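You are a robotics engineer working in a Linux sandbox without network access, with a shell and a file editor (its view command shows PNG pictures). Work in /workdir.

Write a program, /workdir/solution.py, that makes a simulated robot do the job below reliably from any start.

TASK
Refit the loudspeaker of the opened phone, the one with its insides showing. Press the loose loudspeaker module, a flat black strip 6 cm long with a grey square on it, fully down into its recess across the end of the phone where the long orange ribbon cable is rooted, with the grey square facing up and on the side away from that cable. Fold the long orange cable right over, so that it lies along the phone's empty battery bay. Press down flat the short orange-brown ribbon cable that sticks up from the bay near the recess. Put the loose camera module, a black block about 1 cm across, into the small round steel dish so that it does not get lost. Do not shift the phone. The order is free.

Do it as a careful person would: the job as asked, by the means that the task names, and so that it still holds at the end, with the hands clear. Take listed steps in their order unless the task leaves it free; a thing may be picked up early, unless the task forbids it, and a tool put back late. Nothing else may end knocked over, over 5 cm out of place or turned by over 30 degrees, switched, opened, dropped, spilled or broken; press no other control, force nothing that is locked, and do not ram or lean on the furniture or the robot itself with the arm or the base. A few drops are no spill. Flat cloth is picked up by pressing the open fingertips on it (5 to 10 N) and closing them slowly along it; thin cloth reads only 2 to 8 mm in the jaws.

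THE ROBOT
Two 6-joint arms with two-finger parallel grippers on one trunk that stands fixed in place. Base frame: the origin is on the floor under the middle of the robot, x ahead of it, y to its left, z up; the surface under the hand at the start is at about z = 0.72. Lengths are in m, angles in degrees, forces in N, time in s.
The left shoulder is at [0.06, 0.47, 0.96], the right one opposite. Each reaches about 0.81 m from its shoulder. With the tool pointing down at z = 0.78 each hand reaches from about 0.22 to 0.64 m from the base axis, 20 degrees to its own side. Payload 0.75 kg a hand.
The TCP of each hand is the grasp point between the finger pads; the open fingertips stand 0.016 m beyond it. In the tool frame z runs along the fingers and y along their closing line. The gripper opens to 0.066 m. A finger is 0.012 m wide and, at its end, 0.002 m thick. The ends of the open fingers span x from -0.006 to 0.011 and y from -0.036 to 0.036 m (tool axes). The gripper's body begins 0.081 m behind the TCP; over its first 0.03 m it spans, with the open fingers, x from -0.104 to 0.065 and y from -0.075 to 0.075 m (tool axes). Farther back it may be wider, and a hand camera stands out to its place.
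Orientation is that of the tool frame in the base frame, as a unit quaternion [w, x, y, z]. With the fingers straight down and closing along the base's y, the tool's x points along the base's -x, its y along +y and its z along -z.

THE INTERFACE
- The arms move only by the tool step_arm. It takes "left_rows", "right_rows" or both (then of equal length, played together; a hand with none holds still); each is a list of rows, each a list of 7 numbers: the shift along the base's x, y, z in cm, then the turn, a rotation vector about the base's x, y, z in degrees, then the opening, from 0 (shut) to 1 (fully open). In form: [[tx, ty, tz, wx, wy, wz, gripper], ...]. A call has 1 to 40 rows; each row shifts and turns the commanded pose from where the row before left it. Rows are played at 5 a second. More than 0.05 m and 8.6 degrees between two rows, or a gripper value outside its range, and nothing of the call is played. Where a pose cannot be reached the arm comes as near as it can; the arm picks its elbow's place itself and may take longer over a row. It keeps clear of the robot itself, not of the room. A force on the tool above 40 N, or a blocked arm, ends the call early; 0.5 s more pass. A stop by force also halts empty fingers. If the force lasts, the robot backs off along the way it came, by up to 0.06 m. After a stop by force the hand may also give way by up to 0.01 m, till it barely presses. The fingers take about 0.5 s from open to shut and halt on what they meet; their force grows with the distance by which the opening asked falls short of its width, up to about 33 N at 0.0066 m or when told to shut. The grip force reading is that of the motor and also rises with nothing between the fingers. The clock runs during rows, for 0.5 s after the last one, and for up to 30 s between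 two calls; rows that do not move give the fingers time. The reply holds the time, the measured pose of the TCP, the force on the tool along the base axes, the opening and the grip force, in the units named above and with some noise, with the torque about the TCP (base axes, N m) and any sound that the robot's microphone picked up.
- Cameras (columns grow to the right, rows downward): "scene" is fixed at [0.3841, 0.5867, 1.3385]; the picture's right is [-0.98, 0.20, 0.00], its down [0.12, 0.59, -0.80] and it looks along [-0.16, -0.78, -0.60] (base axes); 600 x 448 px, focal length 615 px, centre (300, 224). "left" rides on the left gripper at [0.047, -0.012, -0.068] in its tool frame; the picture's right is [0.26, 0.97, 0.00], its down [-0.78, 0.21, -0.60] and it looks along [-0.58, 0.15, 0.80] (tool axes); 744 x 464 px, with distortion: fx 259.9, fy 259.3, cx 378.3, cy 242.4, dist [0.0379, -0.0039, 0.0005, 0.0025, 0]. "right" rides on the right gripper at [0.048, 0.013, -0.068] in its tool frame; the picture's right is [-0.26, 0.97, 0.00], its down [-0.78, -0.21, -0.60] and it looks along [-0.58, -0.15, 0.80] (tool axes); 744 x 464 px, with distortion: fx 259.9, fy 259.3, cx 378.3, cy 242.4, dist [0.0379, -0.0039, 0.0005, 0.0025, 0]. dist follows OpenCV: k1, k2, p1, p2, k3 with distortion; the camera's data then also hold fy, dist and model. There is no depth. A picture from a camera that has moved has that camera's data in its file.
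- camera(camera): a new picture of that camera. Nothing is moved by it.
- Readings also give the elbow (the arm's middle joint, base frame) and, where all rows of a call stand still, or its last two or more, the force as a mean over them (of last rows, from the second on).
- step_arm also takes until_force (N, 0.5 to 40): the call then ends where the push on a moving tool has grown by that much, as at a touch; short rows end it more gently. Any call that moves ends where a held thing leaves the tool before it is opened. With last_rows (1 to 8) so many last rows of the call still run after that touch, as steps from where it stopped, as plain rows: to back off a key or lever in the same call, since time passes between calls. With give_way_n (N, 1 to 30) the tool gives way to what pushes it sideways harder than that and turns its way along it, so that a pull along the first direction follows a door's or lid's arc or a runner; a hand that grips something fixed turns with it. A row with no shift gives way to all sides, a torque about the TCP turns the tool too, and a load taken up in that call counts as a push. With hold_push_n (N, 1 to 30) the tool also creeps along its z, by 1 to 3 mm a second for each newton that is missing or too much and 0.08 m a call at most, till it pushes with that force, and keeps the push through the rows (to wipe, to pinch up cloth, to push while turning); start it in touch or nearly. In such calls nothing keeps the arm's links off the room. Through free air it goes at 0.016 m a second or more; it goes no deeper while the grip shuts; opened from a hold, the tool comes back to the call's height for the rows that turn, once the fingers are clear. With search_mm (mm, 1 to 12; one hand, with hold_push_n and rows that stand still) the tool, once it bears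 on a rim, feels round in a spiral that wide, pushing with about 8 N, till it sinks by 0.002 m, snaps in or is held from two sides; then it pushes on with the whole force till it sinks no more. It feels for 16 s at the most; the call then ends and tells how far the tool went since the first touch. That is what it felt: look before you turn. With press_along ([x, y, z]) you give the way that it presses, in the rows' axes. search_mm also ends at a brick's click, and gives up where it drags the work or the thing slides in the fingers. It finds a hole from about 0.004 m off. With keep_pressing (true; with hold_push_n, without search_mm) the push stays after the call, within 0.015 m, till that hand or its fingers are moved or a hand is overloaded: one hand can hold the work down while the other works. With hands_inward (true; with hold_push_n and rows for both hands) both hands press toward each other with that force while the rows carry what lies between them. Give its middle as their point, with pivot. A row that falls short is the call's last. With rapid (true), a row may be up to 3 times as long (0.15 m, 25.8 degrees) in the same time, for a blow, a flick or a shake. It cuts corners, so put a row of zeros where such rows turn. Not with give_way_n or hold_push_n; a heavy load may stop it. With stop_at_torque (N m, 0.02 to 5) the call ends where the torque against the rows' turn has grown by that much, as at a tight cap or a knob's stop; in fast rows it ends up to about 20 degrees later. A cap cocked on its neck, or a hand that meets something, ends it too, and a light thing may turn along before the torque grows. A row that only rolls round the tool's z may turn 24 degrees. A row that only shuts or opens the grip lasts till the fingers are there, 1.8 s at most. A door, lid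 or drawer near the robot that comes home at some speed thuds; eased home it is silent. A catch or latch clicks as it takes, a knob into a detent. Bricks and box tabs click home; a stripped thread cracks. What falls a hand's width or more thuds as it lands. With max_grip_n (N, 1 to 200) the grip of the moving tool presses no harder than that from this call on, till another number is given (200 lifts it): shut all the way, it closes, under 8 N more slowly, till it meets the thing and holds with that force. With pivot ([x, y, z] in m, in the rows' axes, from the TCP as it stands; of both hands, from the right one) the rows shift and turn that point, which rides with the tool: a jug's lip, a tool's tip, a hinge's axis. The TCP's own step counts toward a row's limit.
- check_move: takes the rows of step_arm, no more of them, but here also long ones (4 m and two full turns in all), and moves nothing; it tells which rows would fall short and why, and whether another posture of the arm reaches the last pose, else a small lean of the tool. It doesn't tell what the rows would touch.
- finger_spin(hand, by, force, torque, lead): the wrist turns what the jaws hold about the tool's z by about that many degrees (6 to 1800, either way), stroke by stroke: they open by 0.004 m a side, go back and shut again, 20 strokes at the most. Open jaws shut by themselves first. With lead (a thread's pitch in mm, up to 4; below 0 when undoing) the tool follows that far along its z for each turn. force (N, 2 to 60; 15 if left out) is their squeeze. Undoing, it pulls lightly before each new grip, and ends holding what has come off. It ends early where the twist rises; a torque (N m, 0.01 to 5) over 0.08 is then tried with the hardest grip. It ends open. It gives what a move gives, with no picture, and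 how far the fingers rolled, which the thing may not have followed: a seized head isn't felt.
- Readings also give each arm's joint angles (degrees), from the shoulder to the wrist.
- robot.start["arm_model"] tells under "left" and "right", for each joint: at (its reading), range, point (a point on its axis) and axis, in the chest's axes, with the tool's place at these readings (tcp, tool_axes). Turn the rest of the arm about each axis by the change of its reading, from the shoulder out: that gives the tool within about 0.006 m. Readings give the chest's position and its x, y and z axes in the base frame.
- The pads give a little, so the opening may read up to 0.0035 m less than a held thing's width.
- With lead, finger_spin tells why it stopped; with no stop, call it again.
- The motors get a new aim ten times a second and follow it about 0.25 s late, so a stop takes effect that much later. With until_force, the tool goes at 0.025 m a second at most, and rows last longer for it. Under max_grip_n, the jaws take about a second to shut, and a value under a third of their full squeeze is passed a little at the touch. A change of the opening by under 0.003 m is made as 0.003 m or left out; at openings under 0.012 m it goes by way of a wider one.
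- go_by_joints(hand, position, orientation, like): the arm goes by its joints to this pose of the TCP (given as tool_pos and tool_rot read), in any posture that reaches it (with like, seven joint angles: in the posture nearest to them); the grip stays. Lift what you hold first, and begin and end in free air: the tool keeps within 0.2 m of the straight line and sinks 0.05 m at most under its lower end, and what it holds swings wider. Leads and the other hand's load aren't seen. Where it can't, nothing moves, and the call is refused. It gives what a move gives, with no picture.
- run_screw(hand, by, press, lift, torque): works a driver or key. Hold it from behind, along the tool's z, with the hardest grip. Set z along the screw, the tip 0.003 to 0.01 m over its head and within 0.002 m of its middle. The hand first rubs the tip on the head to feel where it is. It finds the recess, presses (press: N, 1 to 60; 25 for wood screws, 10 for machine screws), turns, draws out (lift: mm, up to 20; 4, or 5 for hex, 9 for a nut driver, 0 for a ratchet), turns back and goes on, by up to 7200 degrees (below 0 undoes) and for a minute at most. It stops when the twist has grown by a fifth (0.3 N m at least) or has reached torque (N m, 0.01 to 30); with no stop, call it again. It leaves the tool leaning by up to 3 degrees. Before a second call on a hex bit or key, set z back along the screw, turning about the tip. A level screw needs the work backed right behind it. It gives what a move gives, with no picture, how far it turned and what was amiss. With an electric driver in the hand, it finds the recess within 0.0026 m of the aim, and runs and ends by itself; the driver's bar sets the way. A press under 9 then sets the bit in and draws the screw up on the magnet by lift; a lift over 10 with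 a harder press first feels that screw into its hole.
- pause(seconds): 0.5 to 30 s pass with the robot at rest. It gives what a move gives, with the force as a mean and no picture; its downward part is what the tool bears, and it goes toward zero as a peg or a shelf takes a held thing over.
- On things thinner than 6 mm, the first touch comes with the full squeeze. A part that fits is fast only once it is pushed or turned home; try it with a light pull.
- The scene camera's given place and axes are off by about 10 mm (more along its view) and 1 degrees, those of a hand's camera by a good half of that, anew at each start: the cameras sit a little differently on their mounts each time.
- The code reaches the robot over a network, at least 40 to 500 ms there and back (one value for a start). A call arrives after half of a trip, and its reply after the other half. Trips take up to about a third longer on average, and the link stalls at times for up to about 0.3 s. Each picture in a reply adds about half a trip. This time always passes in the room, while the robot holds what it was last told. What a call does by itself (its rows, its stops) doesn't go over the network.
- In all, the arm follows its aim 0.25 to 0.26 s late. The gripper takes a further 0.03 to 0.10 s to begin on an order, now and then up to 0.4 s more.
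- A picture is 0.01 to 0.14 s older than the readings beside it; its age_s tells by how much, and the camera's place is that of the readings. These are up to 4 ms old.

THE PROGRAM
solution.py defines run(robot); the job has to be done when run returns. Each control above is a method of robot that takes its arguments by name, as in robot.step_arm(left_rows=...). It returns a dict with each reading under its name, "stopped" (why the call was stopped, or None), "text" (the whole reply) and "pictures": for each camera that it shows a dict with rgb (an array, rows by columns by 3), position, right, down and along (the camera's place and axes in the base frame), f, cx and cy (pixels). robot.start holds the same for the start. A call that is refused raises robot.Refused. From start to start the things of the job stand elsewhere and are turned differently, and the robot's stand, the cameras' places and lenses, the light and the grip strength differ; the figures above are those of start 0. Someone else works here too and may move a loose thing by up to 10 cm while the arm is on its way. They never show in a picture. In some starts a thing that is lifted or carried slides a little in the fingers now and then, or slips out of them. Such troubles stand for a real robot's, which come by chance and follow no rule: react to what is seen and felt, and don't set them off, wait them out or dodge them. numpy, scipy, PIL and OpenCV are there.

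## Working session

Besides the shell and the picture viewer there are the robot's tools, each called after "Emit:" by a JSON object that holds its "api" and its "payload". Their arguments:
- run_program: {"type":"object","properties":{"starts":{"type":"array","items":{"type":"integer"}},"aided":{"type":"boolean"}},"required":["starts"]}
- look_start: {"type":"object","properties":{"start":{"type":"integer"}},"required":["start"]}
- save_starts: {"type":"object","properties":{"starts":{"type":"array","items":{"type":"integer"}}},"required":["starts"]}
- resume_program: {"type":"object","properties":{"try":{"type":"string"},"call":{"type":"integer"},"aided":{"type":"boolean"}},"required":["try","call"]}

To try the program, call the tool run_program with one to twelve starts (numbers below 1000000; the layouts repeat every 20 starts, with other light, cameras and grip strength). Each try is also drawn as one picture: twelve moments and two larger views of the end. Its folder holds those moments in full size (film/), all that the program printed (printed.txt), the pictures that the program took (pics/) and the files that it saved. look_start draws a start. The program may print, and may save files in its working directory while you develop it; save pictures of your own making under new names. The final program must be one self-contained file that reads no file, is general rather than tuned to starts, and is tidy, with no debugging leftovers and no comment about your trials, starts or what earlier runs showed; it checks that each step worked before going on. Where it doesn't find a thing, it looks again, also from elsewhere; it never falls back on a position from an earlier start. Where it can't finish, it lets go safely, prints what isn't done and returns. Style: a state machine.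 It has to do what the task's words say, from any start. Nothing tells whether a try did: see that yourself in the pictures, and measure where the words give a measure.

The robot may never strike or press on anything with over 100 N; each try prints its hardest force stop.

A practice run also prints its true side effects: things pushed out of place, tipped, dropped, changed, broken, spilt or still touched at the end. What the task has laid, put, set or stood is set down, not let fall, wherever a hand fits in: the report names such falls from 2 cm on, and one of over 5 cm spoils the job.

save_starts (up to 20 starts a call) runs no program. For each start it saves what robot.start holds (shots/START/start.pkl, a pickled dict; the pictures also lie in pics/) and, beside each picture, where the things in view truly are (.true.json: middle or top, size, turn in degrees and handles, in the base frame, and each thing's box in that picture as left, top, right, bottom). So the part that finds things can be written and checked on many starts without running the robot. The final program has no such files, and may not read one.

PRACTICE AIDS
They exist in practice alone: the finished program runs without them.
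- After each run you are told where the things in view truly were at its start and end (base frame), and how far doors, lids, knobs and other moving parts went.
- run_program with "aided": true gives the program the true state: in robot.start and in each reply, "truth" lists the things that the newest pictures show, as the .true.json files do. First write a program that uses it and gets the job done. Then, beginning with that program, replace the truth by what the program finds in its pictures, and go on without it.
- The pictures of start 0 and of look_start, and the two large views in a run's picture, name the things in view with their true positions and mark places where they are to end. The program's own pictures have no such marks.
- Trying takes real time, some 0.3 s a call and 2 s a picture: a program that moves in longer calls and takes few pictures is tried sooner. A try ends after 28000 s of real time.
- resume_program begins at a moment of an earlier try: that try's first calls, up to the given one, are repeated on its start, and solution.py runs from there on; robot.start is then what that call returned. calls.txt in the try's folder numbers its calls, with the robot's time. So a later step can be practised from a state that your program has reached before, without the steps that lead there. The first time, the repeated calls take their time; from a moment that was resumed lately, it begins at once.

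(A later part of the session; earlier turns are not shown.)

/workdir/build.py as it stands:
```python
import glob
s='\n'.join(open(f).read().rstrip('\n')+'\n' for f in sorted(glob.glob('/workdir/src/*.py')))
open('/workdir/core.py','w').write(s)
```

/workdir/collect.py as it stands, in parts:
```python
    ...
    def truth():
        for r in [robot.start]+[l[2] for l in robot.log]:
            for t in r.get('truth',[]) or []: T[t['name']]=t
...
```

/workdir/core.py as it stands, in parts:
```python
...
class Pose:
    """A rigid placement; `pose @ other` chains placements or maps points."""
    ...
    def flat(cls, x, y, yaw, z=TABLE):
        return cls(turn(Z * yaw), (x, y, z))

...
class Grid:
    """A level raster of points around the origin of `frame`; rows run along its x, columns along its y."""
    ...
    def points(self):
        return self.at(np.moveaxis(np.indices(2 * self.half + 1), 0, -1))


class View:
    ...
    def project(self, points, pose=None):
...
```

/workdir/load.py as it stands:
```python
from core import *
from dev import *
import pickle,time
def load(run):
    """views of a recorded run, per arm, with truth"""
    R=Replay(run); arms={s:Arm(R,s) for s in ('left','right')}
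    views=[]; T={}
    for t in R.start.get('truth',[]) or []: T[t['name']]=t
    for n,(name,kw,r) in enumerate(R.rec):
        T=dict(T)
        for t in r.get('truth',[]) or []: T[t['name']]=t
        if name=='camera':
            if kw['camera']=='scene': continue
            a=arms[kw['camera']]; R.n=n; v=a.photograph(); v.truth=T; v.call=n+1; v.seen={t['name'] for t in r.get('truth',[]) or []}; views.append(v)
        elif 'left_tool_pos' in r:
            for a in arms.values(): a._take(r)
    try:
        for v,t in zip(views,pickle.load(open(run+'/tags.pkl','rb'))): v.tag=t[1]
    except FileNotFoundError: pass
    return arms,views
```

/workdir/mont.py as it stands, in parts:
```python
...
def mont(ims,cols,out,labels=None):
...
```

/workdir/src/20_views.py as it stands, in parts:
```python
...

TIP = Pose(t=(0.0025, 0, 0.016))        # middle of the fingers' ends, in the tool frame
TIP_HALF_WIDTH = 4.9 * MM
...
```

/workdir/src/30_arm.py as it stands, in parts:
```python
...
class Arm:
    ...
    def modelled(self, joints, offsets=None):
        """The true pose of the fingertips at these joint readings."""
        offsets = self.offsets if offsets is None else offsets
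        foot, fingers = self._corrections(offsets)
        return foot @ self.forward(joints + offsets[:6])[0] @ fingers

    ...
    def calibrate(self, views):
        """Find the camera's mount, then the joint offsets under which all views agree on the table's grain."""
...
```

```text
truly, parts that move: wide orange flat cable turns from 0 (shut) to 180 (open) degrees: 60 at the start, 60 to 60 on the way, 60 at the end; short brown flat cable turns from 0 (shut) to 100 (open) degrees: 52 at the start, 52 to 52 on the way, 52 at the end; ports drawer slides from 0 (shut) to 105 (open) mm: 0 at the start, 0 to 0 on the way, 0 at the end; fine tweezer leaf turns from 0 (shut) to 8 (open) degrees: 8.2 at the start, 8.2 to 8.2 on the way, 8.2 at the end; perforated tweezer leaf turns from 0 (shut) to 2 (open) degrees: 1.7 at the start, 1.7 to 1.7 on the way, 1.7 at the end; brackets drawer slides from 0 (shut) to 105 (open) mm: 0 at the start, 0 to 0 on the way, 0 at the end; swivel cap turns from 0 (shut) to 360 (open) degrees: 0 at the start, 0 to 0 on the way, 0 at the end; scrap drawer slides from 0 (shut) to 105 (open) mm: 0 at the start, 0 to 0 on the way, 0 at the end
left (np.float64(0.20175508594341038), [66, 62, 57, 46, 59, 99, 95, 118, 144, 148, 141, 157, 98, 151, 152]) [-0.   -0.37  0.1  -1.45 -0.24 -0.65  0.16  0.29] [-3.1  1.  -0.  -0.6] mount [-5.4 -3.7  4.6  2.9 -1.7  0.6] 6.4
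right (np.float64(0.22864945838851186), [177, 141, 131, 92, 88, 64, 73, 57, 54, 54, 39, 42, 77, 90, 46]) [-0.    0.02 -0.42  0.31 -1.31 -0.93 -0.08  0.24] [-1.7  2.3  0.5 -0.2] mount [  5.2   0.4 -12.4   5.7  -2.7   1.5] 5.7

start 4: the program ran to its end; ended at 127 s after 65 calls; force stops 0; side effects: none; picture: runs/009_start4/film.png
truly, at the start (base frame, m): old loudspeaker module middle [0.437, 0.15, 0.722], turned -90.0 degrees; phone speaker seat top [0.292, 0.072, 0.722], turned -92.0 degrees; wide orange flat cable middle [0.325, 0.075, 0.742], turned to 60.0 degrees (shut 0.0, open 180.0); front camera module middle [0.432, 0.029, 0.722], turned -114.0 degrees; steel screw dish middle [0.505, 0.014, 0.728], turned 37.0 degrees; wide cable plug middle [0.339, 0.039, 0.791], turned to -11.0 degrees (shut -25.0, open 1.0); wide cable middle middle [0.332, 0.058, 0.768], turned to -7.1 degrees (shut -25.0, open 1.0); blue flux box middle [0.461, 0.344, 0.75], turned -46.0 degrees; swivel cap middle [0.385, 0.258, 0.728], turned to 0.0 degrees (shut 0.0, open 360.0); solder paste box middle [0.428, 0.363, 0.738], turned -115.0 degrees; white pry card middle [0.419, 0.263, 0.72], turned -90.0 degrees; wipes box middle [0.502, 0.405, 0.761], turned -47.0 degrees; precision screwdriver middle [0.339, 0.294, 0.726], turned -37.0 degrees; navy tin lid middle [0.399, 0.383, 0.736], turned -90.0 degrees; sim eject pin middle [0.367, 0.306, 0.72], turned -90.0 degrees; old phone battery middle [0.358, -0.016, 0.722], turned -136.0 degrees
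truly, at the end (base frame, m): old loudspeaker module middle [0.437, 0.15, 0.722], turned -90.0 degrees; phone speaker seat top [0.292, 0.072, 0.722], turned -92.0 degrees; wide orange flat cable middle [0.325, 0.075, 0.742], turned to 60.0 degrees (shut 0.0, open 180.0); short brown flat cable middle [0.271, 0.098, 0.738], turned to 52.0 degrees (shut 0.0, open 100.0); front camera module middle [0.432, 0.029, 0.722], turned -114.0 degrees; steel screw dish middle [0.505, 0.014, 0.728], turned 37.0 degrees; ports drawer middle [0.499, -0.233, 0.839], slid to 0.0 (shut 0.0, open 0.105); small parts cabinet middle [0.495, -0.32, 0.798], turned 90.0 degrees; brackets drawer middle [0.499, -0.233, 0.788], slid to 0.0 (shut 0.0, open 0.105); blue flux box middle [0.461, 0.344, 0.75], turned -46.0 degrees; precision screwdriver middle [0.339, 0.294, 0.726], turned -37.0 degrees; swivel cap middle [0.385, 0.258, 0.728], turned to 0.0 degrees (shut 0.0, open 360.0); solder paste box middle [0.428, 0.363, 0.738], turned -115.0 degrees; navy tin lid middle [0.399, 0.383, 0.736], turned -90.0 degrees; ribbed pry tool middle [0.301, 0.335, 0.724], turned 171.0 degrees; perforated tweezer leaf middle [0.291, 0.307, 0.726], turned to 1.7 degrees (shut 0.0, open 2.0)
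truly, parts that move: wide orange flat cable turns from 0 (shut) to 180 (open) degrees: 60 at the start, 60 to 60 on the way, 60 at the end; wide cable plug turns from -25 (shut) to 1 (open) degrees: -11 at the start, -11 to -11 on the way, -11 at the end; wide cable middle turns from -25 (shut) to 1 (open) degrees: -7.1 at the start, -7.1 to -7.1 on the way, -7.1 at the end; swivel cap turns from 0 (shut) to 360 (open) degrees: 0 at the start, 0 to 0 on the way, 0 at the end; screen cleaner spray trigger turns from 0 (shut) to 20 (open) degrees: -0 at the start, -0 to -0 on the way, -0 at the end; ports drawer slides from 0 (shut) to 105 (open) mm: 0 at the start, 0 to 0 on the way, 0 at the end; brackets drawer slides from 0 (shut) to 105 (open) mm: 0 at the start, 0 to 0 on the way, 0 at the end; old phone battery lead turns from -10 (shut) to 170 (open) degrees: -0.1 at the start, -0.1 to -0.1 on the way, -0.1 at the end
left (np.float64(0.24166294142605782), [121, 81, 63, 52, 58, 168, 164, 151, 164, 168, 168, 163, 145, 176, 124]) [ 0.    0.53 -0.51 -4.76  0.22 -0.38  0.25 -0.42] [-0.6  1.3  0.4 -0.2] mount [-1.1 -2.3  3.2 -6.2 -1.9 -5.1] 6.7
right (np.float64(0.20311180827871966), [64, 42, 45, 36, 31, 113, 93, 89, 71, 126, 159, 141, 166, 167, 155]) [-0.    0.45  0.05  1.99  1.38 -0.41  0.09 -0.39] [ 5.  -0.   0.1  0.2] mount [-2.9  1.3 10.7  8.2  7.1  6. ] 5.9

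start 8: the program ran to its end; ended at 134 s after 55 calls; force stops 0; side effects: none; picture: runs/009_start8/film.png
truly, at the start (base frame, m): old loudspeaker module middle [0.437, 0.15, 0.722], turned -90.0 degrees; phone speaker seat top [0.292, 0.072, 0.722], turned -92.0 degrees; wide orange flat cable middle [0.325, 0.075, 0.742], turned to 60.0 degrees (shut 0.0, open 180.0); short brown flat cable middle [0.271, 0.098, 0.738], turned to 52.0 degrees (shut 0.0, open 100.0); front camera module middle [0.37, 0.223, 0.722], turned -48.0 degrees; steel screw dish middle [0.512, 0.058, 0.728], turned 149.0 degrees; wide cable plug middle [0.339, 0.039, 0.791], turned to -11.0 degrees (shut -25.0, open 1.0); wide cable middle middle [0.332, 0.058, 0.768], turned to -7.1 degrees (shut -25.0, open 1.0); old phone battery pull tab middle [0.386, -0.044, 0.722], turned to -9.0 degrees (shut -9.0, open 180.0); old phone battery middle [0.358, -0.016, 0.722], turned -136.0 degrees; old phone battery lead middle [0.38, 0.035, 0.723], turned to -0.1 degrees (shut -10.0, open 170.0); brackets drawer middle [0.499, -0.233, 0.788], slid to 0.0 (shut 0.0, open 0.105); new phone battery lead middle [0.517, -0.101, 0.723], turned to -0.1 degrees (shut -10.0, open 170.0); precision screwdriver middle [0.339, 0.294, 0.726], turned -37.0 degrees; swivel cap middle [0.385, 0.258, 0.728], turned to 0.0 degrees (shut 0.0, open 360.0); fine tweezer leaf middle [0.285, 0.268, 0.724], turned to 8.2 degrees (shut 0.0, open 8.0)
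truly, at the end (base frame, m): old loudspeaker module middle [0.437, 0.15, 0.722], turned -90.0 degrees; phone speaker seat top [0.292, 0.072, 0.722], turned -92.0 degrees; wide orange flat cable middle [0.325, 0.075, 0.742], turned to 60.0 degrees (shut 0.0, open 180.0); short brown flat cable middle [0.271, 0.098, 0.738], turned to 52.0 degrees (shut 0.0, open 100.0); front camera module middle [0.37, 0.223, 0.722], turned -48.0 degrees; steel screw dish middle [0.535, 0.121, 0.728], turned 151.0 degrees; small parts cabinet middle [0.495, -0.32, 0.798], turned 90.0 degrees; brackets drawer middle [0.499, -0.233, 0.788], slid to 0.0 (shut 0.0, open 0.105); precision screwdriver middle [0.339, 0.294, 0.726], turned -37.0 degrees; blue flux box middle [0.461, 0.344, 0.75], turned -46.0 degrees; swivel cap middle [0.385, 0.258, 0.728], turned to 0.0 degrees (shut 0.0, open 360.0); navy tin lid middle [0.399, 0.383, 0.736], turned -90.0 degrees; ribbed pry tool middle [0.301, 0.335, 0.724], turned 171.0 degrees; perforated tweezer leaf middle [0.291, 0.307, 0.726], turned to 1.7 degrees (shut 0.0, open 2.0); solder paste box middle [0.428, 0.363, 0.738], turned -115.0 degrees; sim eject pin middle [0.367, 0.306, 0.72], turned -90.0 degrees
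truly, parts that move: wide orange flat cable turns from 0 (shut) to 180 (open) degrees: 60 at the start, 60 to 60 on the way, 60 at the end; short brown flat cable turns from 0 (shut) to 100 (open) degrees: 52 at the start, 52 to 52 on the way, 52 at the end; wide cable plug turns from -25 (shut) to 1 (open) degrees: -11 at the start, -11 to -11 on the way, -11 at the end; wide cable middle turns from -25 (shut) to 1 (open) degrees: -7.1 at the start, -7.1 to -7.1 on the way, -7.1 at the end; old phone battery pull tab turns from -9 (shut) to 180 (open) degrees: -9 at the start, -9 to -9 on the way, -9 at the end; old phone battery lead turns from -10 (shut) to 170 (open) degrees: -0.1 at the start, -0.1 to -0.1 on the way, -0.1 at the end; brackets drawer slides from 0 (shut) to 105 (open) mm: 0 at the start, 0 to 0 on the way, 0 at the end; new phone battery lead turns from -10 (shut) to 170 (open) degrees: -0.1 at the start, -0.1 to -0.1 on the way, -0.1 at the end
left (np.float64(0.22810808269042165), [159, 124, 122, 90, 80, 180, 166, 161, 168, 162, 166, 171, 146, 169, 124]) [-0.   -0.45  0.27 -1.56 -3.04  1.34  0.28  0.26] [-3.3  0.7  0.2 -0.4] mount [ -6.1  -5.9  -3.8  -1.4 -14.6   3.5] 6.7
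right (np.float64(0.19596093802131304), [57, 48, 170, 41, 115, 106, 172, 89, 177, 183, 64, 185, 172, 176, 172]) [ 0.   -0.26 -0.06  4.64 -0.35 -0.71  0.11  0.29] [ 0.4  1.2  1.5 -0.1] mount [-2.2 -0.3  0.7 -4.7  4.   4.8] 6.2

start 10: the program ran to its end; ended at 133 s after 62 calls; force stops 0; side effects: none; picture: runs/009_start10/film.png
truly, at the start (base frame, m): old loudspeaker module middle [0.487, 0.0, 0.722], turned -90.0 degrees; phone speaker seat top [0.342, -0.078, 0.722], turned -92.0 degrees; wide orange flat cable middle [0.375, -0.075, 0.742], turned to 60.0 degrees (shut 0.0, open 180.0); front camera module middle [0.463, 0.077, 0.722], turned -9.0 degrees; steel screw dish middle [0.527, -0.136, 0.728], turned -83.0 degrees; wide cable plug middle [0.389, -0.112, 0.791], turned to -11.0 degrees (shut -25.0, open 1.0); precision screwdriver middle [0.389, 0.144, 0.726], turned -37.0 degrees; swivel cap middle [0.435, 0.108, 0.728], turned to 0.0 degrees (shut 0.0, open 360.0); old phone battery pull tab middle [0.436, -0.194, 0.722], turned to -9.0 degrees (shut -9.0, open 180.0); perforated tweezer leaf middle [0.341, 0.157, 0.726], turned to 1.7 degrees (shut 0.0, open 2.0); sim eject pin middle [0.417, 0.156, 0.72], turned -90.0 degrees; ribbed pry tool middle [0.351, 0.185, 0.724], turned 171.0 degrees; fine tweezers middle [0.343, 0.125, 0.724], turned 1.0 degrees; perforated tweezers middle [0.333, 0.162, 0.723], turned 147.0 degrees; fine tweezer leaf middle [0.335, 0.118, 0.724], turned to 8.2 degrees (shut 0.0, open 8.0); blue flux box middle [0.511, 0.194, 0.75], turned -46.0 degrees
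truly, at the end (base frame, m): old loudspeaker module middle [0.487, 0.0, 0.722], turned -90.0 degrees; phone speaker seat top [0.342, -0.078, 0.722], turned -92.0 degrees; wide orange flat cable middle [0.375, -0.075, 0.742], turned to 60.0 degrees (shut 0.0, open 180.0); short brown flat cable middle [0.321, -0.052, 0.738], turned to 52.0 degrees (shut 0.0, open 100.0); front camera module middle [0.463, 0.077, 0.722], turned -9.0 degrees; steel screw dish middle [0.527, -0.136, 0.728], turned -83.0 degrees; wide cable plug middle [0.389, -0.112, 0.791], turned to -11.0 degrees (shut -25.0, open 1.0); old blue toothbrush middle [0.347, 0.254, 0.727], turned -90.0 degrees; navy tin lid middle [0.449, 0.233, 0.736], turned -90.0 degrees; solder paste box middle [0.478, 0.213, 0.738], turned -115.0 degrees; clear parts tub middle [0.51, 0.248, 0.75], turned -46.0 degrees; ribbed pry tool middle [0.351, 0.185, 0.724], turned 171.0 degrees; blue flux box middle [0.511, 0.194, 0.75], turned -46.0 degrees; old phone battery pull tab middle [0.436, -0.194, 0.722], turned to -9.0 degrees (shut -9.0, open 180.0); wide cable middle middle [0.382, -0.092, 0.768], turned to -7.1 degrees (shut -25.0, open 1.0); small parts cabinet middle [0.545, -0.47, 0.798], turned 90.0 degrees
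truly, parts that move: wide orange flat cable turns from 0 (shut) to 180 (open) degrees: 60 at the start, 60 to 60 on the way, 60 at the end; wide cable plug turns from -25 (shut) to 1 (open) degrees: -11 at the start, -11 to -11 on the way, -11 at the end; swivel cap turns from 0 (shut) to 360 (open) degrees: 0 at the start, 0 to 0 on the way, 0 at the end; old phone battery pull tab turns from -9 (shut) to 180 (open) degrees: -9 at the start, -9 to -9 on the way, -9 at the end; perforated tweezer leaf turns from 0 (shut) to 2 (open) degrees: 1.7 at the start, 1.7 to 1.7 on the way, 1.7 at the end; fine tweezer leaf turns from 0 (shut) to 8 (open) degrees: 8.2 at the start, 8.2 to 8.2 on the way, 8.2 at the end; wide cable middle turns from -25 (shut) to 1 (open) degrees: -7.1 at the start, -7.1 to -7.1 on the way, -7.1 at the end; old phone battery lead turns from -10 (shut) to 170 (open) degrees: -0.1 at the start, -0.1 to -0.1 on the way, -0.1 at the end
left (np.float64(0.19757487638550517), [63, 51, 49, 15, 32, 82, 65, 47, 60, 78, 149, 176, 174, 167, 171]) [ 0.   -0.78  0.36  2.51  1.61  2.31  0.24  0.02] [-4.   2.  -0.2  0.7] mount [ -2.3   2.1  -1.2  11.9   6.3 -11.7] 6.5
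right (np.float64(0.24243866463393107), [64, 51, 71, 24, 37, 75, 72, 73, 138, 60, 39, 50, 79, 93, 151]) [-0.    0.09  0.07 -0.01  0.07 -0.01  0.05 -0.1 ] [ 1.8  0.6 -0.3  1. ] mount [-6.8 -1.2 10.2  3.7  1.7 -1.1] 5.5

start 11: the program ran to its end; ended at 120 s after 62 calls; force stops 0; side effects: none; picture: runs/009_start11/film.png
truly, at the start (base frame, m): old loudspeaker module middle [0.487, 0.0, 0.722], turned -90.0 degrees; phone speaker seat top [0.342, -0.078, 0.722], turned -92.0 degrees; wide orange flat cable middle [0.375, -0.075, 0.742], turned to 60.0 degrees (shut 0.0, open 180.0); short brown flat cable middle [0.321, -0.052, 0.738], turned to 52.0 degrees (shut 0.0, open 100.0); front camera module middle [0.473, 0.073, 0.722], turned 47.0 degrees; steel screw dish middle [0.589, -0.099, 0.728], turned 161.0 degrees; wide cable plug middle [0.389, -0.111, 0.791], turned to -11.0 degrees (shut -25.0, open 1.0); wide cable middle middle [0.382, -0.092, 0.768], turned to -7.1 degrees (shut -25.0, open 1.0); old phone battery pull tab middle [0.436, -0.194, 0.722], turned to -9.0 degrees (shut -9.0, open 180.0); old phone battery middle [0.408, -0.166, 0.722], turned -136.0 degrees; fine tweezer leaf middle [0.335, 0.118, 0.724], turned to 8.2 degrees (shut 0.0, open 8.0); fine tweezers middle [0.343, 0.125, 0.724], turned 1.0 degrees; perforated tweezer leaf middle [0.341, 0.157, 0.726], turned to 1.7 degrees (shut 0.0, open 2.0); precision screwdriver middle [0.388, 0.144, 0.726], turned -37.0 degrees; perforated tweezers middle [0.333, 0.162, 0.723], turned 147.0 degrees; old phone battery lead middle [0.43, -0.115, 0.723], turned to -0.1 degrees (shut -10.0, open 170.0)
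truly, at the end (base frame, m): old loudspeaker module middle [0.487, 0.0, 0.722], turned -90.0 degrees; phone speaker seat top [0.342, -0.078, 0.722], turned -92.0 degrees; wide orange flat cable middle [0.375, -0.075, 0.742], turned to 60.0 degrees (shut 0.0, open 180.0); short brown flat cable middle [0.321, -0.052, 0.738], turned to 52.0 degrees (shut 0.0, open 100.0); front camera module middle [0.473, 0.073, 0.722], turned 47.0 degrees; steel screw dish middle [0.589, -0.099, 0.728], turned 161.0 degrees; wide cable plug middle [0.389, -0.111, 0.791], turned to -11.0 degrees (shut -25.0, open 1.0); old blue toothbrush middle [0.347, 0.254, 0.727], turned -90.0 degrees; amber heat tape roll middle [0.483, 0.258, 0.74], turned -90.0 degrees; solder paste box middle [0.478, 0.214, 0.738], turned -115.0 degrees; ribbed pry tool middle [0.351, 0.185, 0.724], turned 171.0 degrees; clear parts tub middle [0.51, 0.248, 0.75], turned -46.0 degrees; old phone battery pull tab middle [0.436, -0.194, 0.722], turned to -9.0 degrees (shut -9.0, open 180.0); wipes box middle [0.552, 0.255, 0.761], turned -47.0 degrees; wide cable middle middle [0.382, -0.092, 0.768], turned to -7.1 degrees (shut -25.0, open 1.0); blue flux box middle [0.511, 0.194, 0.75], turned -46.0 degrees
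truly, parts that move: wide orange flat cable turns from 0 (shut) to 180 (open) degrees: 60 at the start, 60 to 60 on the way, 60 at the end; short brown flat cable turns from 0 (shut) to 100 (open) degrees: 52 at the start, 52 to 52 on the way, 52 at the end; wide cable plug turns from -25 (shut) to 1 (open) degrees: -11 at the start, -11 to -11 on the way, -11 at the end; wide cable middle turns from -25 (shut) to 1 (open) degrees: -7.1 at the start, -7.1 to -7.1 on the way, -7.1 at the end; old phone battery pull tab turns from -9 (shut) to 180 (open) degrees: -9 at the start, -9 to -9 on the way, -9 at the end; fine tweezer leaf turns from 0 (shut) to 8 (open) degrees: 8.2 at the start, 8.2 to 8.2 on the way, 8.2 at the end; perforated tweezer leaf turns from 0 (shut) to 2 (open) degrees: 1.7 at the start, 1.7 to 1.7 on the way, 1.7 at the end; old phone battery lead turns from -10 (shut) to 170 (open) degrees: -0.1 at the start, -0.1 to -0.1 on the way, -0.1 at the end
left (np.float64(0.15278429827009576), [62, 51, 59, 25, 46, 81, 74, 50, 59, 177, 186, 181, 132, 152, 106]) [ 0.   -0.01  0.74  0.    0.38 -1.15 -0.23 -0.05] [ 3.7  0.7  0.  -0.1] mount [ 3.   0.2 -6.3  0.4 -8.4  2.9] 6.1
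right (np.float64(0.23189732619796388), [88, 69, 77, 52, 54, 86, 152, 54, 59, 174, 45, 48, 88, 115, 105]) [-0.   -0.72  0.2  -0.69  0.77 -1.63 -0.22  0.71] [-4.4  0.6 -0.5 -0.3] mount [ 8.6  1.  -8.4  8.9  0.7  0. ] 5.9

start 12: the program ran to its end; ended at 104 s after 54 calls; force stops 0; side effects: none; picture: runs/009_start12/film.png
truly, at the start (base frame, m): old loudspeaker module middle [0.437, 0.1, 0.722], turned -90.0 degrees; phone speaker seat top [0.292, 0.022, 0.722], turned -92.0 degrees; wide orange flat cable middle [0.325, 0.025, 0.742], turned to 60.0 degrees (shut 0.0, open 180.0); short brown flat cable middle [0.271, 0.048, 0.738], turned to 52.0 degrees (shut 0.0, open 100.0); front camera module middle [0.405, 0.081, 0.722], turned 10.0 degrees; steel screw dish middle [0.466, -0.075, 0.728], turned -178.0 degrees; wide cable plug middle [0.339, -0.011, 0.791], turned to -11.0 degrees (shut -25.0, open 1.0); old phone battery pull tab middle [0.386, -0.094, 0.722], turned to -9.0 degrees (shut -9.0, open 180.0); wide cable middle middle [0.332, 0.008, 0.768], turned to -7.1 degrees (shut -25.0, open 1.0); blue flux box middle [0.461, 0.294, 0.75], turned -46.0 degrees; old phone battery middle [0.358, -0.066, 0.722], turned -136.0 degrees; solder paste box middle [0.428, 0.314, 0.738], turned -115.0 degrees; navy tin lid middle [0.399, 0.333, 0.736], turned -90.0 degrees; old phone battery lead middle [0.38, -0.015, 0.723], turned to -0.1 degrees (shut -10.0, open 170.0); precision screwdriver middle [0.338, 0.244, 0.726], turned -37.0 degrees; swivel cap middle [0.385, 0.209, 0.728], turned to 0.0 degrees (shut 0.0, open 360.0)
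truly, at the end (base frame, m): old loudspeaker module middle [0.489, 0.076, 0.722], turned -73.0 degrees; phone speaker seat top [0.292, 0.022, 0.722], turned -92.0 degrees; wide orange flat cable middle [0.325, 0.025, 0.742], turned to 60.0 degrees (shut 0.0, open 180.0); short brown flat cable middle [0.271, 0.048, 0.738], turned to 52.0 degrees (shut 0.0, open 100.0); front camera module middle [0.405, 0.081, 0.722], turned 10.0 degrees; steel screw dish middle [0.466, -0.075, 0.728], turned -178.0 degrees; small parts cabinet middle [0.495, -0.37, 0.798], turned 90.0 degrees; navy tin lid middle [0.399, 0.333, 0.736], turned -90.0 degrees; blue flux box middle [0.461, 0.294, 0.75], turned -46.0 degrees; solder paste box middle [0.428, 0.314, 0.738], turned -115.0 degrees; amber heat tape roll middle [0.433, 0.358, 0.74], turned -90.0 degrees; wipes box middle [0.502, 0.355, 0.761], turned -47.0 degrees; clear parts tub middle [0.46, 0.348, 0.75], turned -46.0 degrees; ribbed pry tool middle [0.301, 0.285, 0.724], turned 171.0 degrees; stickers box middle [0.473, 0.393, 0.754], turned -45.0 degrees; black pry card middle [0.389, 0.333, 0.72], turned -90.0 degrees
truly, parts that move: wide orange flat cable turns from 0 (shut) to 180 (open) degrees: 60 at the start, 60 to 60 on the way, 60 at the end; short brown flat cable turns from 0 (shut) to 100 (open) degrees: 52 at the start, 52 to 52 on the way, 52 at the end; wide cable plug turns from -25 (shut) to 1 (open) degrees: -11 at the start, -11 to -11 on the way, -11 at the end; old phone battery pull tab turns from -9 (shut) to 180 (open) degrees: -9 at the start, -9 to -9 on the way, -9 at the end; wide cable middle turns from -25 (shut) to 1 (open) degrees: -7.1 at the start, -7.1 to -7.1 on the way, -7.1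 at the end; old phone battery lead turns from -10 (shut) to 170 (open) degrees: -0.1 at the start, -0.1 to -0.1 on the way, -0.1 at the end; swivel cap turns from 0 (shut) to 360 (open) degrees: 0 at the start, 0 to 0 on the way, 0 at the end; screen cleaner spray trigger turns from 0 (shut) to 20 (open) degrees: -0 at the start, -0 to -0 on the way, -0 at the end
left (np.float64(0.19994694843108246), [47, 43, 42, 53, 18, 171, 125, 141, 97, 107, 175, 101, 157, 82, 158]) [-0.   -0.52 -0.16  1.65  0.34 -1.42 -0.    0.43] [-3.8  2.  -0.7 -0.5] mount [-10.2  -0.9  -1.2   0.6   0.3   3.6] 6.3
right (np.float64(0.13259600699477894), [53, 45, 153, 37, 100, 147, 167, 118, 91, 181, 73, 66, 166, 171, 42]) [-0.   -0.69  0.51 -1.14  0.16 -2.19  0.06  0.5 ] [-1.8 -0.  -0.   0.3] mount [-2.3  1.7  4.3  0.9  1.8  2.3] 6.0

start 17: the program ran to its end; ended at 118 s after 60 calls; force stops 0; side effects: none; picture: runs/009_start17/film.png
truly, at the start (base frame, m): old loudspeaker module middle [0.437, 0.05, 0.722], turned -90.0 degrees; phone speaker seat top [0.292, -0.028, 0.722], turned -92.0 degrees; wide orange flat cable middle [0.325, -0.025, 0.742], turned to 60.0 degrees (shut 0.0, open 180.0); front camera module middle [0.446, 0.028, 0.722], turned 100.0 degrees; steel screw dish middle [0.472, -0.133, 0.728], turned 5.0 degrees; wide cable plug middle [0.339, -0.061, 0.791], turned to -11.0 degrees (shut -25.0, open 1.0); swivel cap middle [0.385, 0.158, 0.728], turned to 0.0 degrees (shut 0.0, open 360.0); blue flux box middle [0.461, 0.244, 0.75], turned -46.0 degrees; precision screwdriver middle [0.339, 0.194, 0.726], turned -37.0 degrees; wide cable middle middle [0.332, -0.042, 0.768], turned to -7.1 degrees (shut -25.0, open 1.0); old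 phone battery pull tab middle [0.386, -0.144, 0.722], turned to -9.0 degrees (shut -9.0, open 180.0); white pry card middle [0.419, 0.163, 0.72], turned -90.0 degrees; sim eject pin middle [0.367, 0.206, 0.72], turned -90.0 degrees; solder paste box middle [0.428, 0.263, 0.738], turned -115.0 degrees; old phone battery middle [0.358, -0.116, 0.722], turned -136.0 degrees; navy tin lid middle [0.399, 0.283, 0.736], turned -90.0 degrees
truly, at the end (base frame, m): old loudspeaker module middle [0.437, 0.05, 0.722], turned -90.0 degrees; phone speaker seat top [0.292, -0.028, 0.722], turned -92.0 degrees; wide orange flat cable middle [0.325, -0.025, 0.742], turned to 60.0 degrees (shut 0.0, open 180.0); short brown flat cable middle [0.271, -0.002, 0.738], turned to 52.0 degrees (shut 0.0, open 100.0); front camera module middle [0.446, 0.028, 0.722], turned 100.0 degrees; steel screw dish middle [0.472, -0.133, 0.728], turned 5.0 degrees; small parts cabinet middle [0.495, -0.42, 0.798], turned 90.0 degrees; screen cleaner spray middle [0.44, 0.475, 0.832], turned 0.0 degrees; navy tin lid middle [0.399, 0.283, 0.736], turned -90.0 degrees; amber heat tape roll middle [0.433, 0.308, 0.74], turned -90.0 degrees; stickers box middle [0.473, 0.342, 0.754], turned -45.0 degrees; solder paste box middle [0.428, 0.263, 0.738], turned -115.0 degrees; wipes box middle [0.502, 0.305, 0.761], turned -47.0 degrees; blue flux box middle [0.461, 0.244, 0.75], turned -46.0 degrees; clear parts tub middle [0.46, 0.298, 0.75], turned -46.0 degrees; old blue toothbrush middle [0.297, 0.304, 0.727], turned -90.0 degrees
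truly, parts that move: wide orange flat cable turns from 0 (shut) to 180 (open) degrees: 60 at the start, 60 to 60 on the way, 60 at the end; wide cable plug turns from -25 (shut) to 1 (open) degrees: -11 at the start, -11 to -11 on the way, -11 at the end; swivel cap turns from 0 (shut) to 360 (open) degrees: 0 at the start, 0 to 0 on the way, 0 at the end; wide cable middle turns from -25 (shut) to 1 (open) degrees: -7.1 at the start, -7.1 to -7.1 on the way, -7.1 at the end; old phone battery pull tab turns from -9 (shut) to 180 (open) degrees: -9 at the start, -9 to -9 on the way, -9 at the end; screen cleaner spray trigger turns from 0 (shut) to 20 (open) degrees: -0 at the start, -0 to -0 on the way, -0 at the end; fine tweezer leaf turns from 0 (shut) to 8 (open) degrees: 8.2 at the start, 8.2 to 8.2 on the way, 8.2 at the end; short brown flat cable turns from 0 (shut) to 100 (open) degrees: 52 at the start, 52 to 52 on the way, 52 at the end
left (np.float64(0.2332094631768761), [166, 155, 148, 154, 114, 118, 75, 87, 66, 84, 173, 97, 117, 67, 152]) [ 0.    0.33 -0.06  0.98  0.27  0.81 -0.21 -0.08] [ 2.4  0.9 -1.1 -1.4] mount [-3.1 -4.   4.6 -6.2  3.7  1.8] 6.9
right (np.float64(0.20693680715625162), [125, 122, 156, 65, 107, 103, 90, 85, 62, 181, 151, 168, 158, 169, 137]) [ 0.    0.09 -0.5  -1.62  1.85 -4.24 -0.19  0.03] [-2.3  0.2  0.2  0.1] mount [-2.8 -0.2 -2.8 -1.9 -7.5  6.2] 6.4

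start 19: the program ran to its end; ended at 127 s after 61 calls; force stops 0; side effects: none; picture: runs/009_start19/film.png
truly, at the start (base frame, m): old loudspeaker module middle [0.537, -0.05, 0.722], turned -90.0 degrees; phone speaker seat top [0.392, -0.128, 0.722], turned -92.0 degrees; wide orange flat cable middle [0.425, -0.125, 0.742], turned to 60.0 degrees (shut 0.0, open 180.0); short brown flat cable middle [0.371, -0.102, 0.738], turned to 52.0 degrees (shut 0.0, open 100.0); front camera module middle [0.522, -0.015, 0.722], turned -98.0 degrees; steel screw dish middle [0.549, -0.111, 0.728], turned 103.0 degrees; fine tweezer leaf middle [0.385, 0.068, 0.724], turned to 8.2 degrees (shut 0.0, open 8.0); fine tweezers middle [0.393, 0.075, 0.724], turned 1.0 degrees; perforated tweezer leaf middle [0.391, 0.107, 0.726], turned to 1.7 degrees (shut 0.0, open 2.0); perforated tweezers middle [0.383, 0.112, 0.723], turned 147.0 degrees; precision screwdriver middle [0.439, 0.094, 0.726], turned -37.0 degrees; opened phone middle [0.396, -0.067, 0.724], turned -92.0 degrees; wide cable plug middle [0.439, -0.162, 0.791], turned to -11.0 degrees (shut -25.0, open 1.0); ribbed pry tool middle [0.401, 0.135, 0.724], turned 171.0 degrees; swivel cap middle [0.485, 0.058, 0.728], turned to 0.0 degrees (shut 0.0, open 360.0); wide cable middle middle [0.432, -0.142, 0.768], turned to -7.1 degrees (shut -25.0, open 1.0)
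truly, at the end (base frame, m): old loudspeaker module middle [0.537, -0.05, 0.722], turned -90.0 degrees; phone speaker seat top [0.392, -0.128, 0.722], turned -92.0 degrees; wide orange flat cable middle [0.425, -0.125, 0.742], turned to 60.0 degrees (shut 0.0, open 180.0); short brown flat cable middle [0.371, -0.102, 0.738], turned to 52.0 degrees (shut 0.0, open 100.0); front camera module middle [0.522, -0.015, 0.722], turned -98.0 degrees; steel screw dish middle [0.549, -0.111, 0.728], turned 103.0 degrees; wide cable plug middle [0.439, -0.162, 0.791], turned to -11.0 degrees (shut -25.0, open 1.0); wide cable middle middle [0.432, -0.142, 0.768], turned to -7.1 degrees (shut -25.0, open 1.0); old blue toothbrush middle [0.397, 0.204, 0.727], turned -90.0 degrees; old phone battery middle [0.458, -0.216, 0.722], turned -136.0 degrees; old phone battery pull tab middle [0.486, -0.244, 0.722], turned to -9.0 degrees (shut -9.0, open 180.0); navy tin lid middle [0.499, 0.183, 0.736], turned -90.0 degrees; amber heat tape roll middle [0.533, 0.208, 0.74], turned -90.0 degrees; ribbed pry tool middle [0.401, 0.135, 0.724], turned 171.0 degrees; black pry card middle [0.489, 0.183, 0.72], turned -90.0 degrees; old phone battery lead middle [0.48, -0.165, 0.723], turned to -0.1 degrees (shut -10.0, open 170.0)
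truly, parts that move: wide orange flat cable turns from 0 (shut) to 180 (open) degrees: 60 at the start, 60 to 60 on the way, 60 at the end; short brown flat cable turns from 0 (shut) to 100 (open) degrees: 52 at the start, 52 to 52 on the way, 52 at the end; fine tweezer leaf turns from 0 (shut) to 8 (open) degrees: 8.2 at the start, 8.2 to 8.2 on the way, 8.2 at the end; perforated tweezer leaf turns from 0 (shut) to 2 (open) degrees: 1.7 at the start, 1.7 to 1.7 on the way, 1.7 at the end; wide cable plug turns from -25 (shut) to 1 (open) degrees: -11 at the start, -11 to -11 on the way, -11 at the end; swivel cap turns from 0 (shut) to 360 (open) degrees: 0 at the start, 0 to 0 on the way, 0 at the end; wide cable middle turns from -25 (shut) to 1 (open) degrees: -7.1 at the start, -7.1 to -7.1 on the way, -7.1 at the end; screen cleaner spray trigger turns from 0 (shut) to 20 (open) degrees: -0 at the start, -0 to -0 on the way, -0 at the end
left (np.float64(0.16077083914086643), [99, 73, 87, 37, 72, 85, 58, 86, 55, 104, 74, 91, 112, 132, 80]) [-0.   -0.26 -0.09 -0.05 -0.08  4.58  0.2   0.32] [-3.1  1.3  0.1  0.2] mount [-2.9 -0.5 -4.6 -6.1  1.8 -1.6] 5.5
right (np.float64(0.22709996000583627), [112, 93, 103, 69, 80, 147, 130, 125, 129, 70, 55, 152, 74, 154, 100]) [-0.   -0.02  0.27 -0.59 -2.13 -1.65 -0.12 -0.11] [ 1.6  2.5 -0.3  1.6] mount [-1.   0.8  1.6 -0.4 -1.1  4. ] 6.2
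```

```bash
cd /workdir
sed -i 's/TIP = Pose(t=(0.0025, 0, 0.016)) /TIP = Pose(t=(0.0035, 0, 0.016)) /' src/20_views.py && python3 build.py && cat > cache.py <<'E'
from load import *
import os,glob,sys
def ld(run):
    run=run.rstrip('/'); f='/workdir/cache/'+os.path.basename(run)+'.pkl'
    arms,views=load(run)
    if not os.path.exists(f):
        out={}
        for s,a in arms.items():
            V=[v for v in views if v.arm is a][:6]
            a.calibrate(V); out[s]=(a.mount.R,a.mount.t,a.offsets)
        pickle.dump(out,open(f,'wb'))
    for s,(R,t,o) in pickle.load(open(f,'rb')).items(): arms[s].mount=Pose(R,t); arms[s].offsets=o
    for v in views: v.pose=v.arm.modelled(v.joints)@v.arm.mount
    return arms,views
RUNS=['runs/007_start1']+sorted(glob.glob('runs/009_start*'))
if __name__=='__main__':
    os.makedirs('cache',exist_ok=True)
    for r in RUNS[int(sys.argv[1])::2]: ld(r)
E
export OMP_NUM_THREADS=1 OPENBLAS_NUM_THREADS=1; (python3 cache.py 0 & python3 cache.py 1; wait); ls cache; cat > t4.py <<'E'
from cache import *
from mont import mont
ims=[];lab=[]
for r in ['runs/007_start1','runs/009_start2','runs/009_start12']:
    arms,views=ld(r)
    for v in views:
        if v.tag=='phone speaker seat': ims.append(v.rgb.astype(np.uint8)[...,::-1]); lab.append(r+v.arm.side)
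mont(ims,2,'v/m.png',lab)
E
python3 t4.py; cat mont.py
```

```text
007_start1.pkl
009_start0.pkl
009_start10.pkl
009_start11.pkl
009_start12.pkl
009_start17.pkl
009_start19.pkl
009_start2.pkl
009_start3.pkl
009_start4.pkl
009_start8.pkl
import sys,cv2,numpy as np
def mont(ims,cols,out,labels=None):
    h=max(i.shape[0] for i in ims); w=max(i.shape[1] for i in ims)
    rows=(len(ims)+cols-1)//cols
    M=np.zeros((rows*h,cols*w,3),np.uint8)
    for k,i in enumerate(ims):
        if i.ndim==2: i=cv2.cvtColor(i,cv2.COLOR_GRAY2BGR)
        i=np.ascontiguousarray(i)
        if labels: cv2.putText(i,str(labels[k]),(4,16),0,0.5,(0,255,255),1)
        M[k//cols*h:k//cols*h+i.shape[0],k%cols*w:k%cols*w+i.shape[1]]=i
    cv2.imwrite(out,M)
if __name__=='__main__':
    cols=int(sys.argv[1]); fs=sys.argv[2:]
    mont([cv2.imread(f) for f in fs],cols,'/workdir/v/m.png',[f.split('/')[-1] for f in fs])
```

View /workdir/v/m.png

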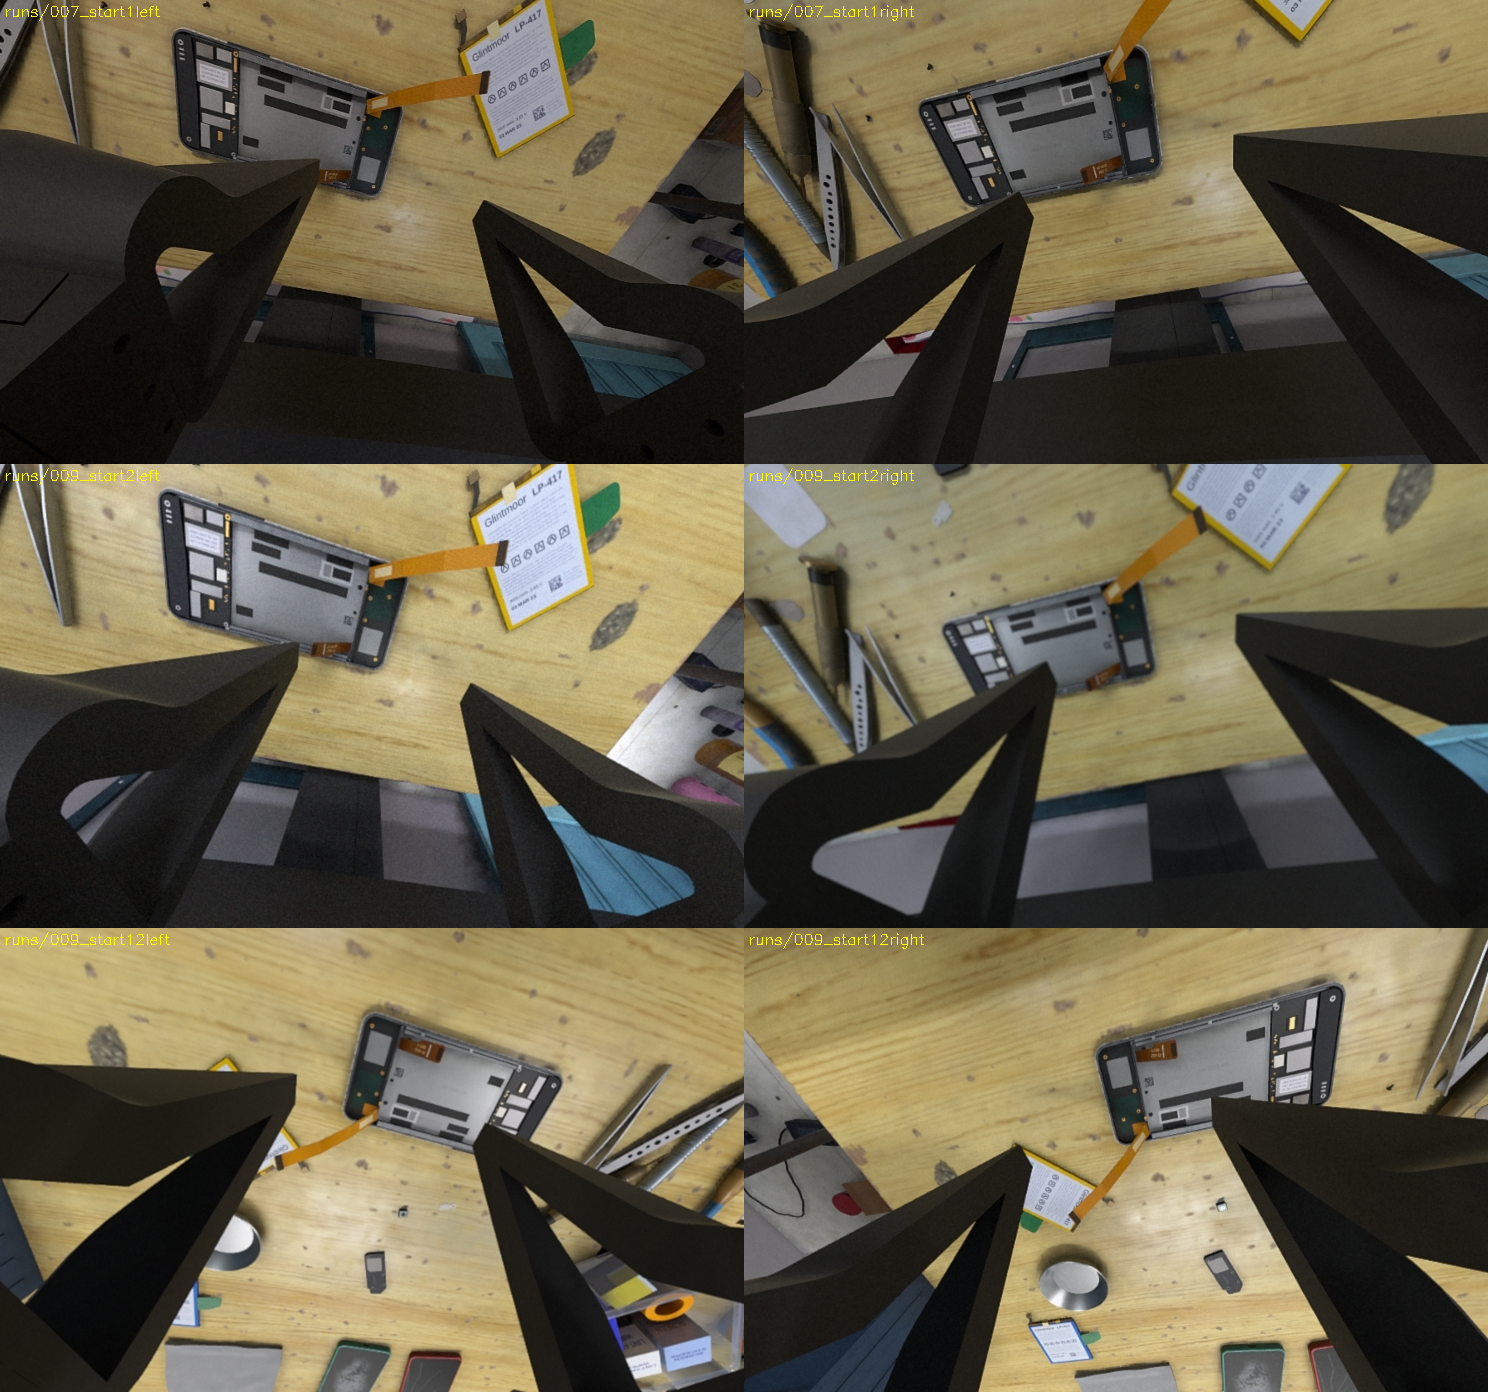

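```bash
cd /workdir && cat > t5.py <<'E'
from cache import *
from mont import mont
def ortho(v,frame,hx,hy,cell,interp=cv2.INTER_CUBIC):
    g=Grid(frame,hx,hy,cell); px=v.project(g.points()).astype(np.float32)
    return np.clip(cv2.remap(v.rgb,px,None,interp)*170/v.table_level,0,255).astype(np.uint8)[...,::-1].copy(),g
def ticks(im,g,step=0.01):
    H,W=im.shape[:2]
    for k in range(-20,21):
        r=int(round(k*step/g.cell+g.half[0])); c=int(round(k*step/g.cell+g.half[1]))
        if 0<=r<H: cv2.line(im,(0,r),(10,r),(0,0,255),1); cv2.putText(im,str(int(k*step*1000)),(12,r+4),0,.35,(0,0,255),1)
        if 0<=c<W: cv2.line(im,(c,0),(c,10),(0,0,255),1); cv2.putText(im,str(int(k*step*1000)),(c-8,22),0,.35,(0,0,255),1)
    return im
if __name__=='__main__':
  ims=[]
  for r,side in [('runs/007_start1','right'),('runs/009_start2','left'),('runs/009_start12','right')]:
    arms,views=ld(r)
    v=[v for v in views if v.tag=='phone speaker seat' and v.arm.side==side][0]
    s=v.truth['phone speaker seat']['top']
    # phone frame: x across (toward +x), y along (away from the recess); origin at seat centre
    im,g=ortho(v,Pose.flat(s[0],s[1],np.radians(-2),0.7215)@Pose(t=(0,0.06,0)),0.045,0.085,0.00017); ims.append(ticks(im,g))
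  mont(ims,1,'v/m.png')
E
python3 t5.py
```

```text
(no output)
```

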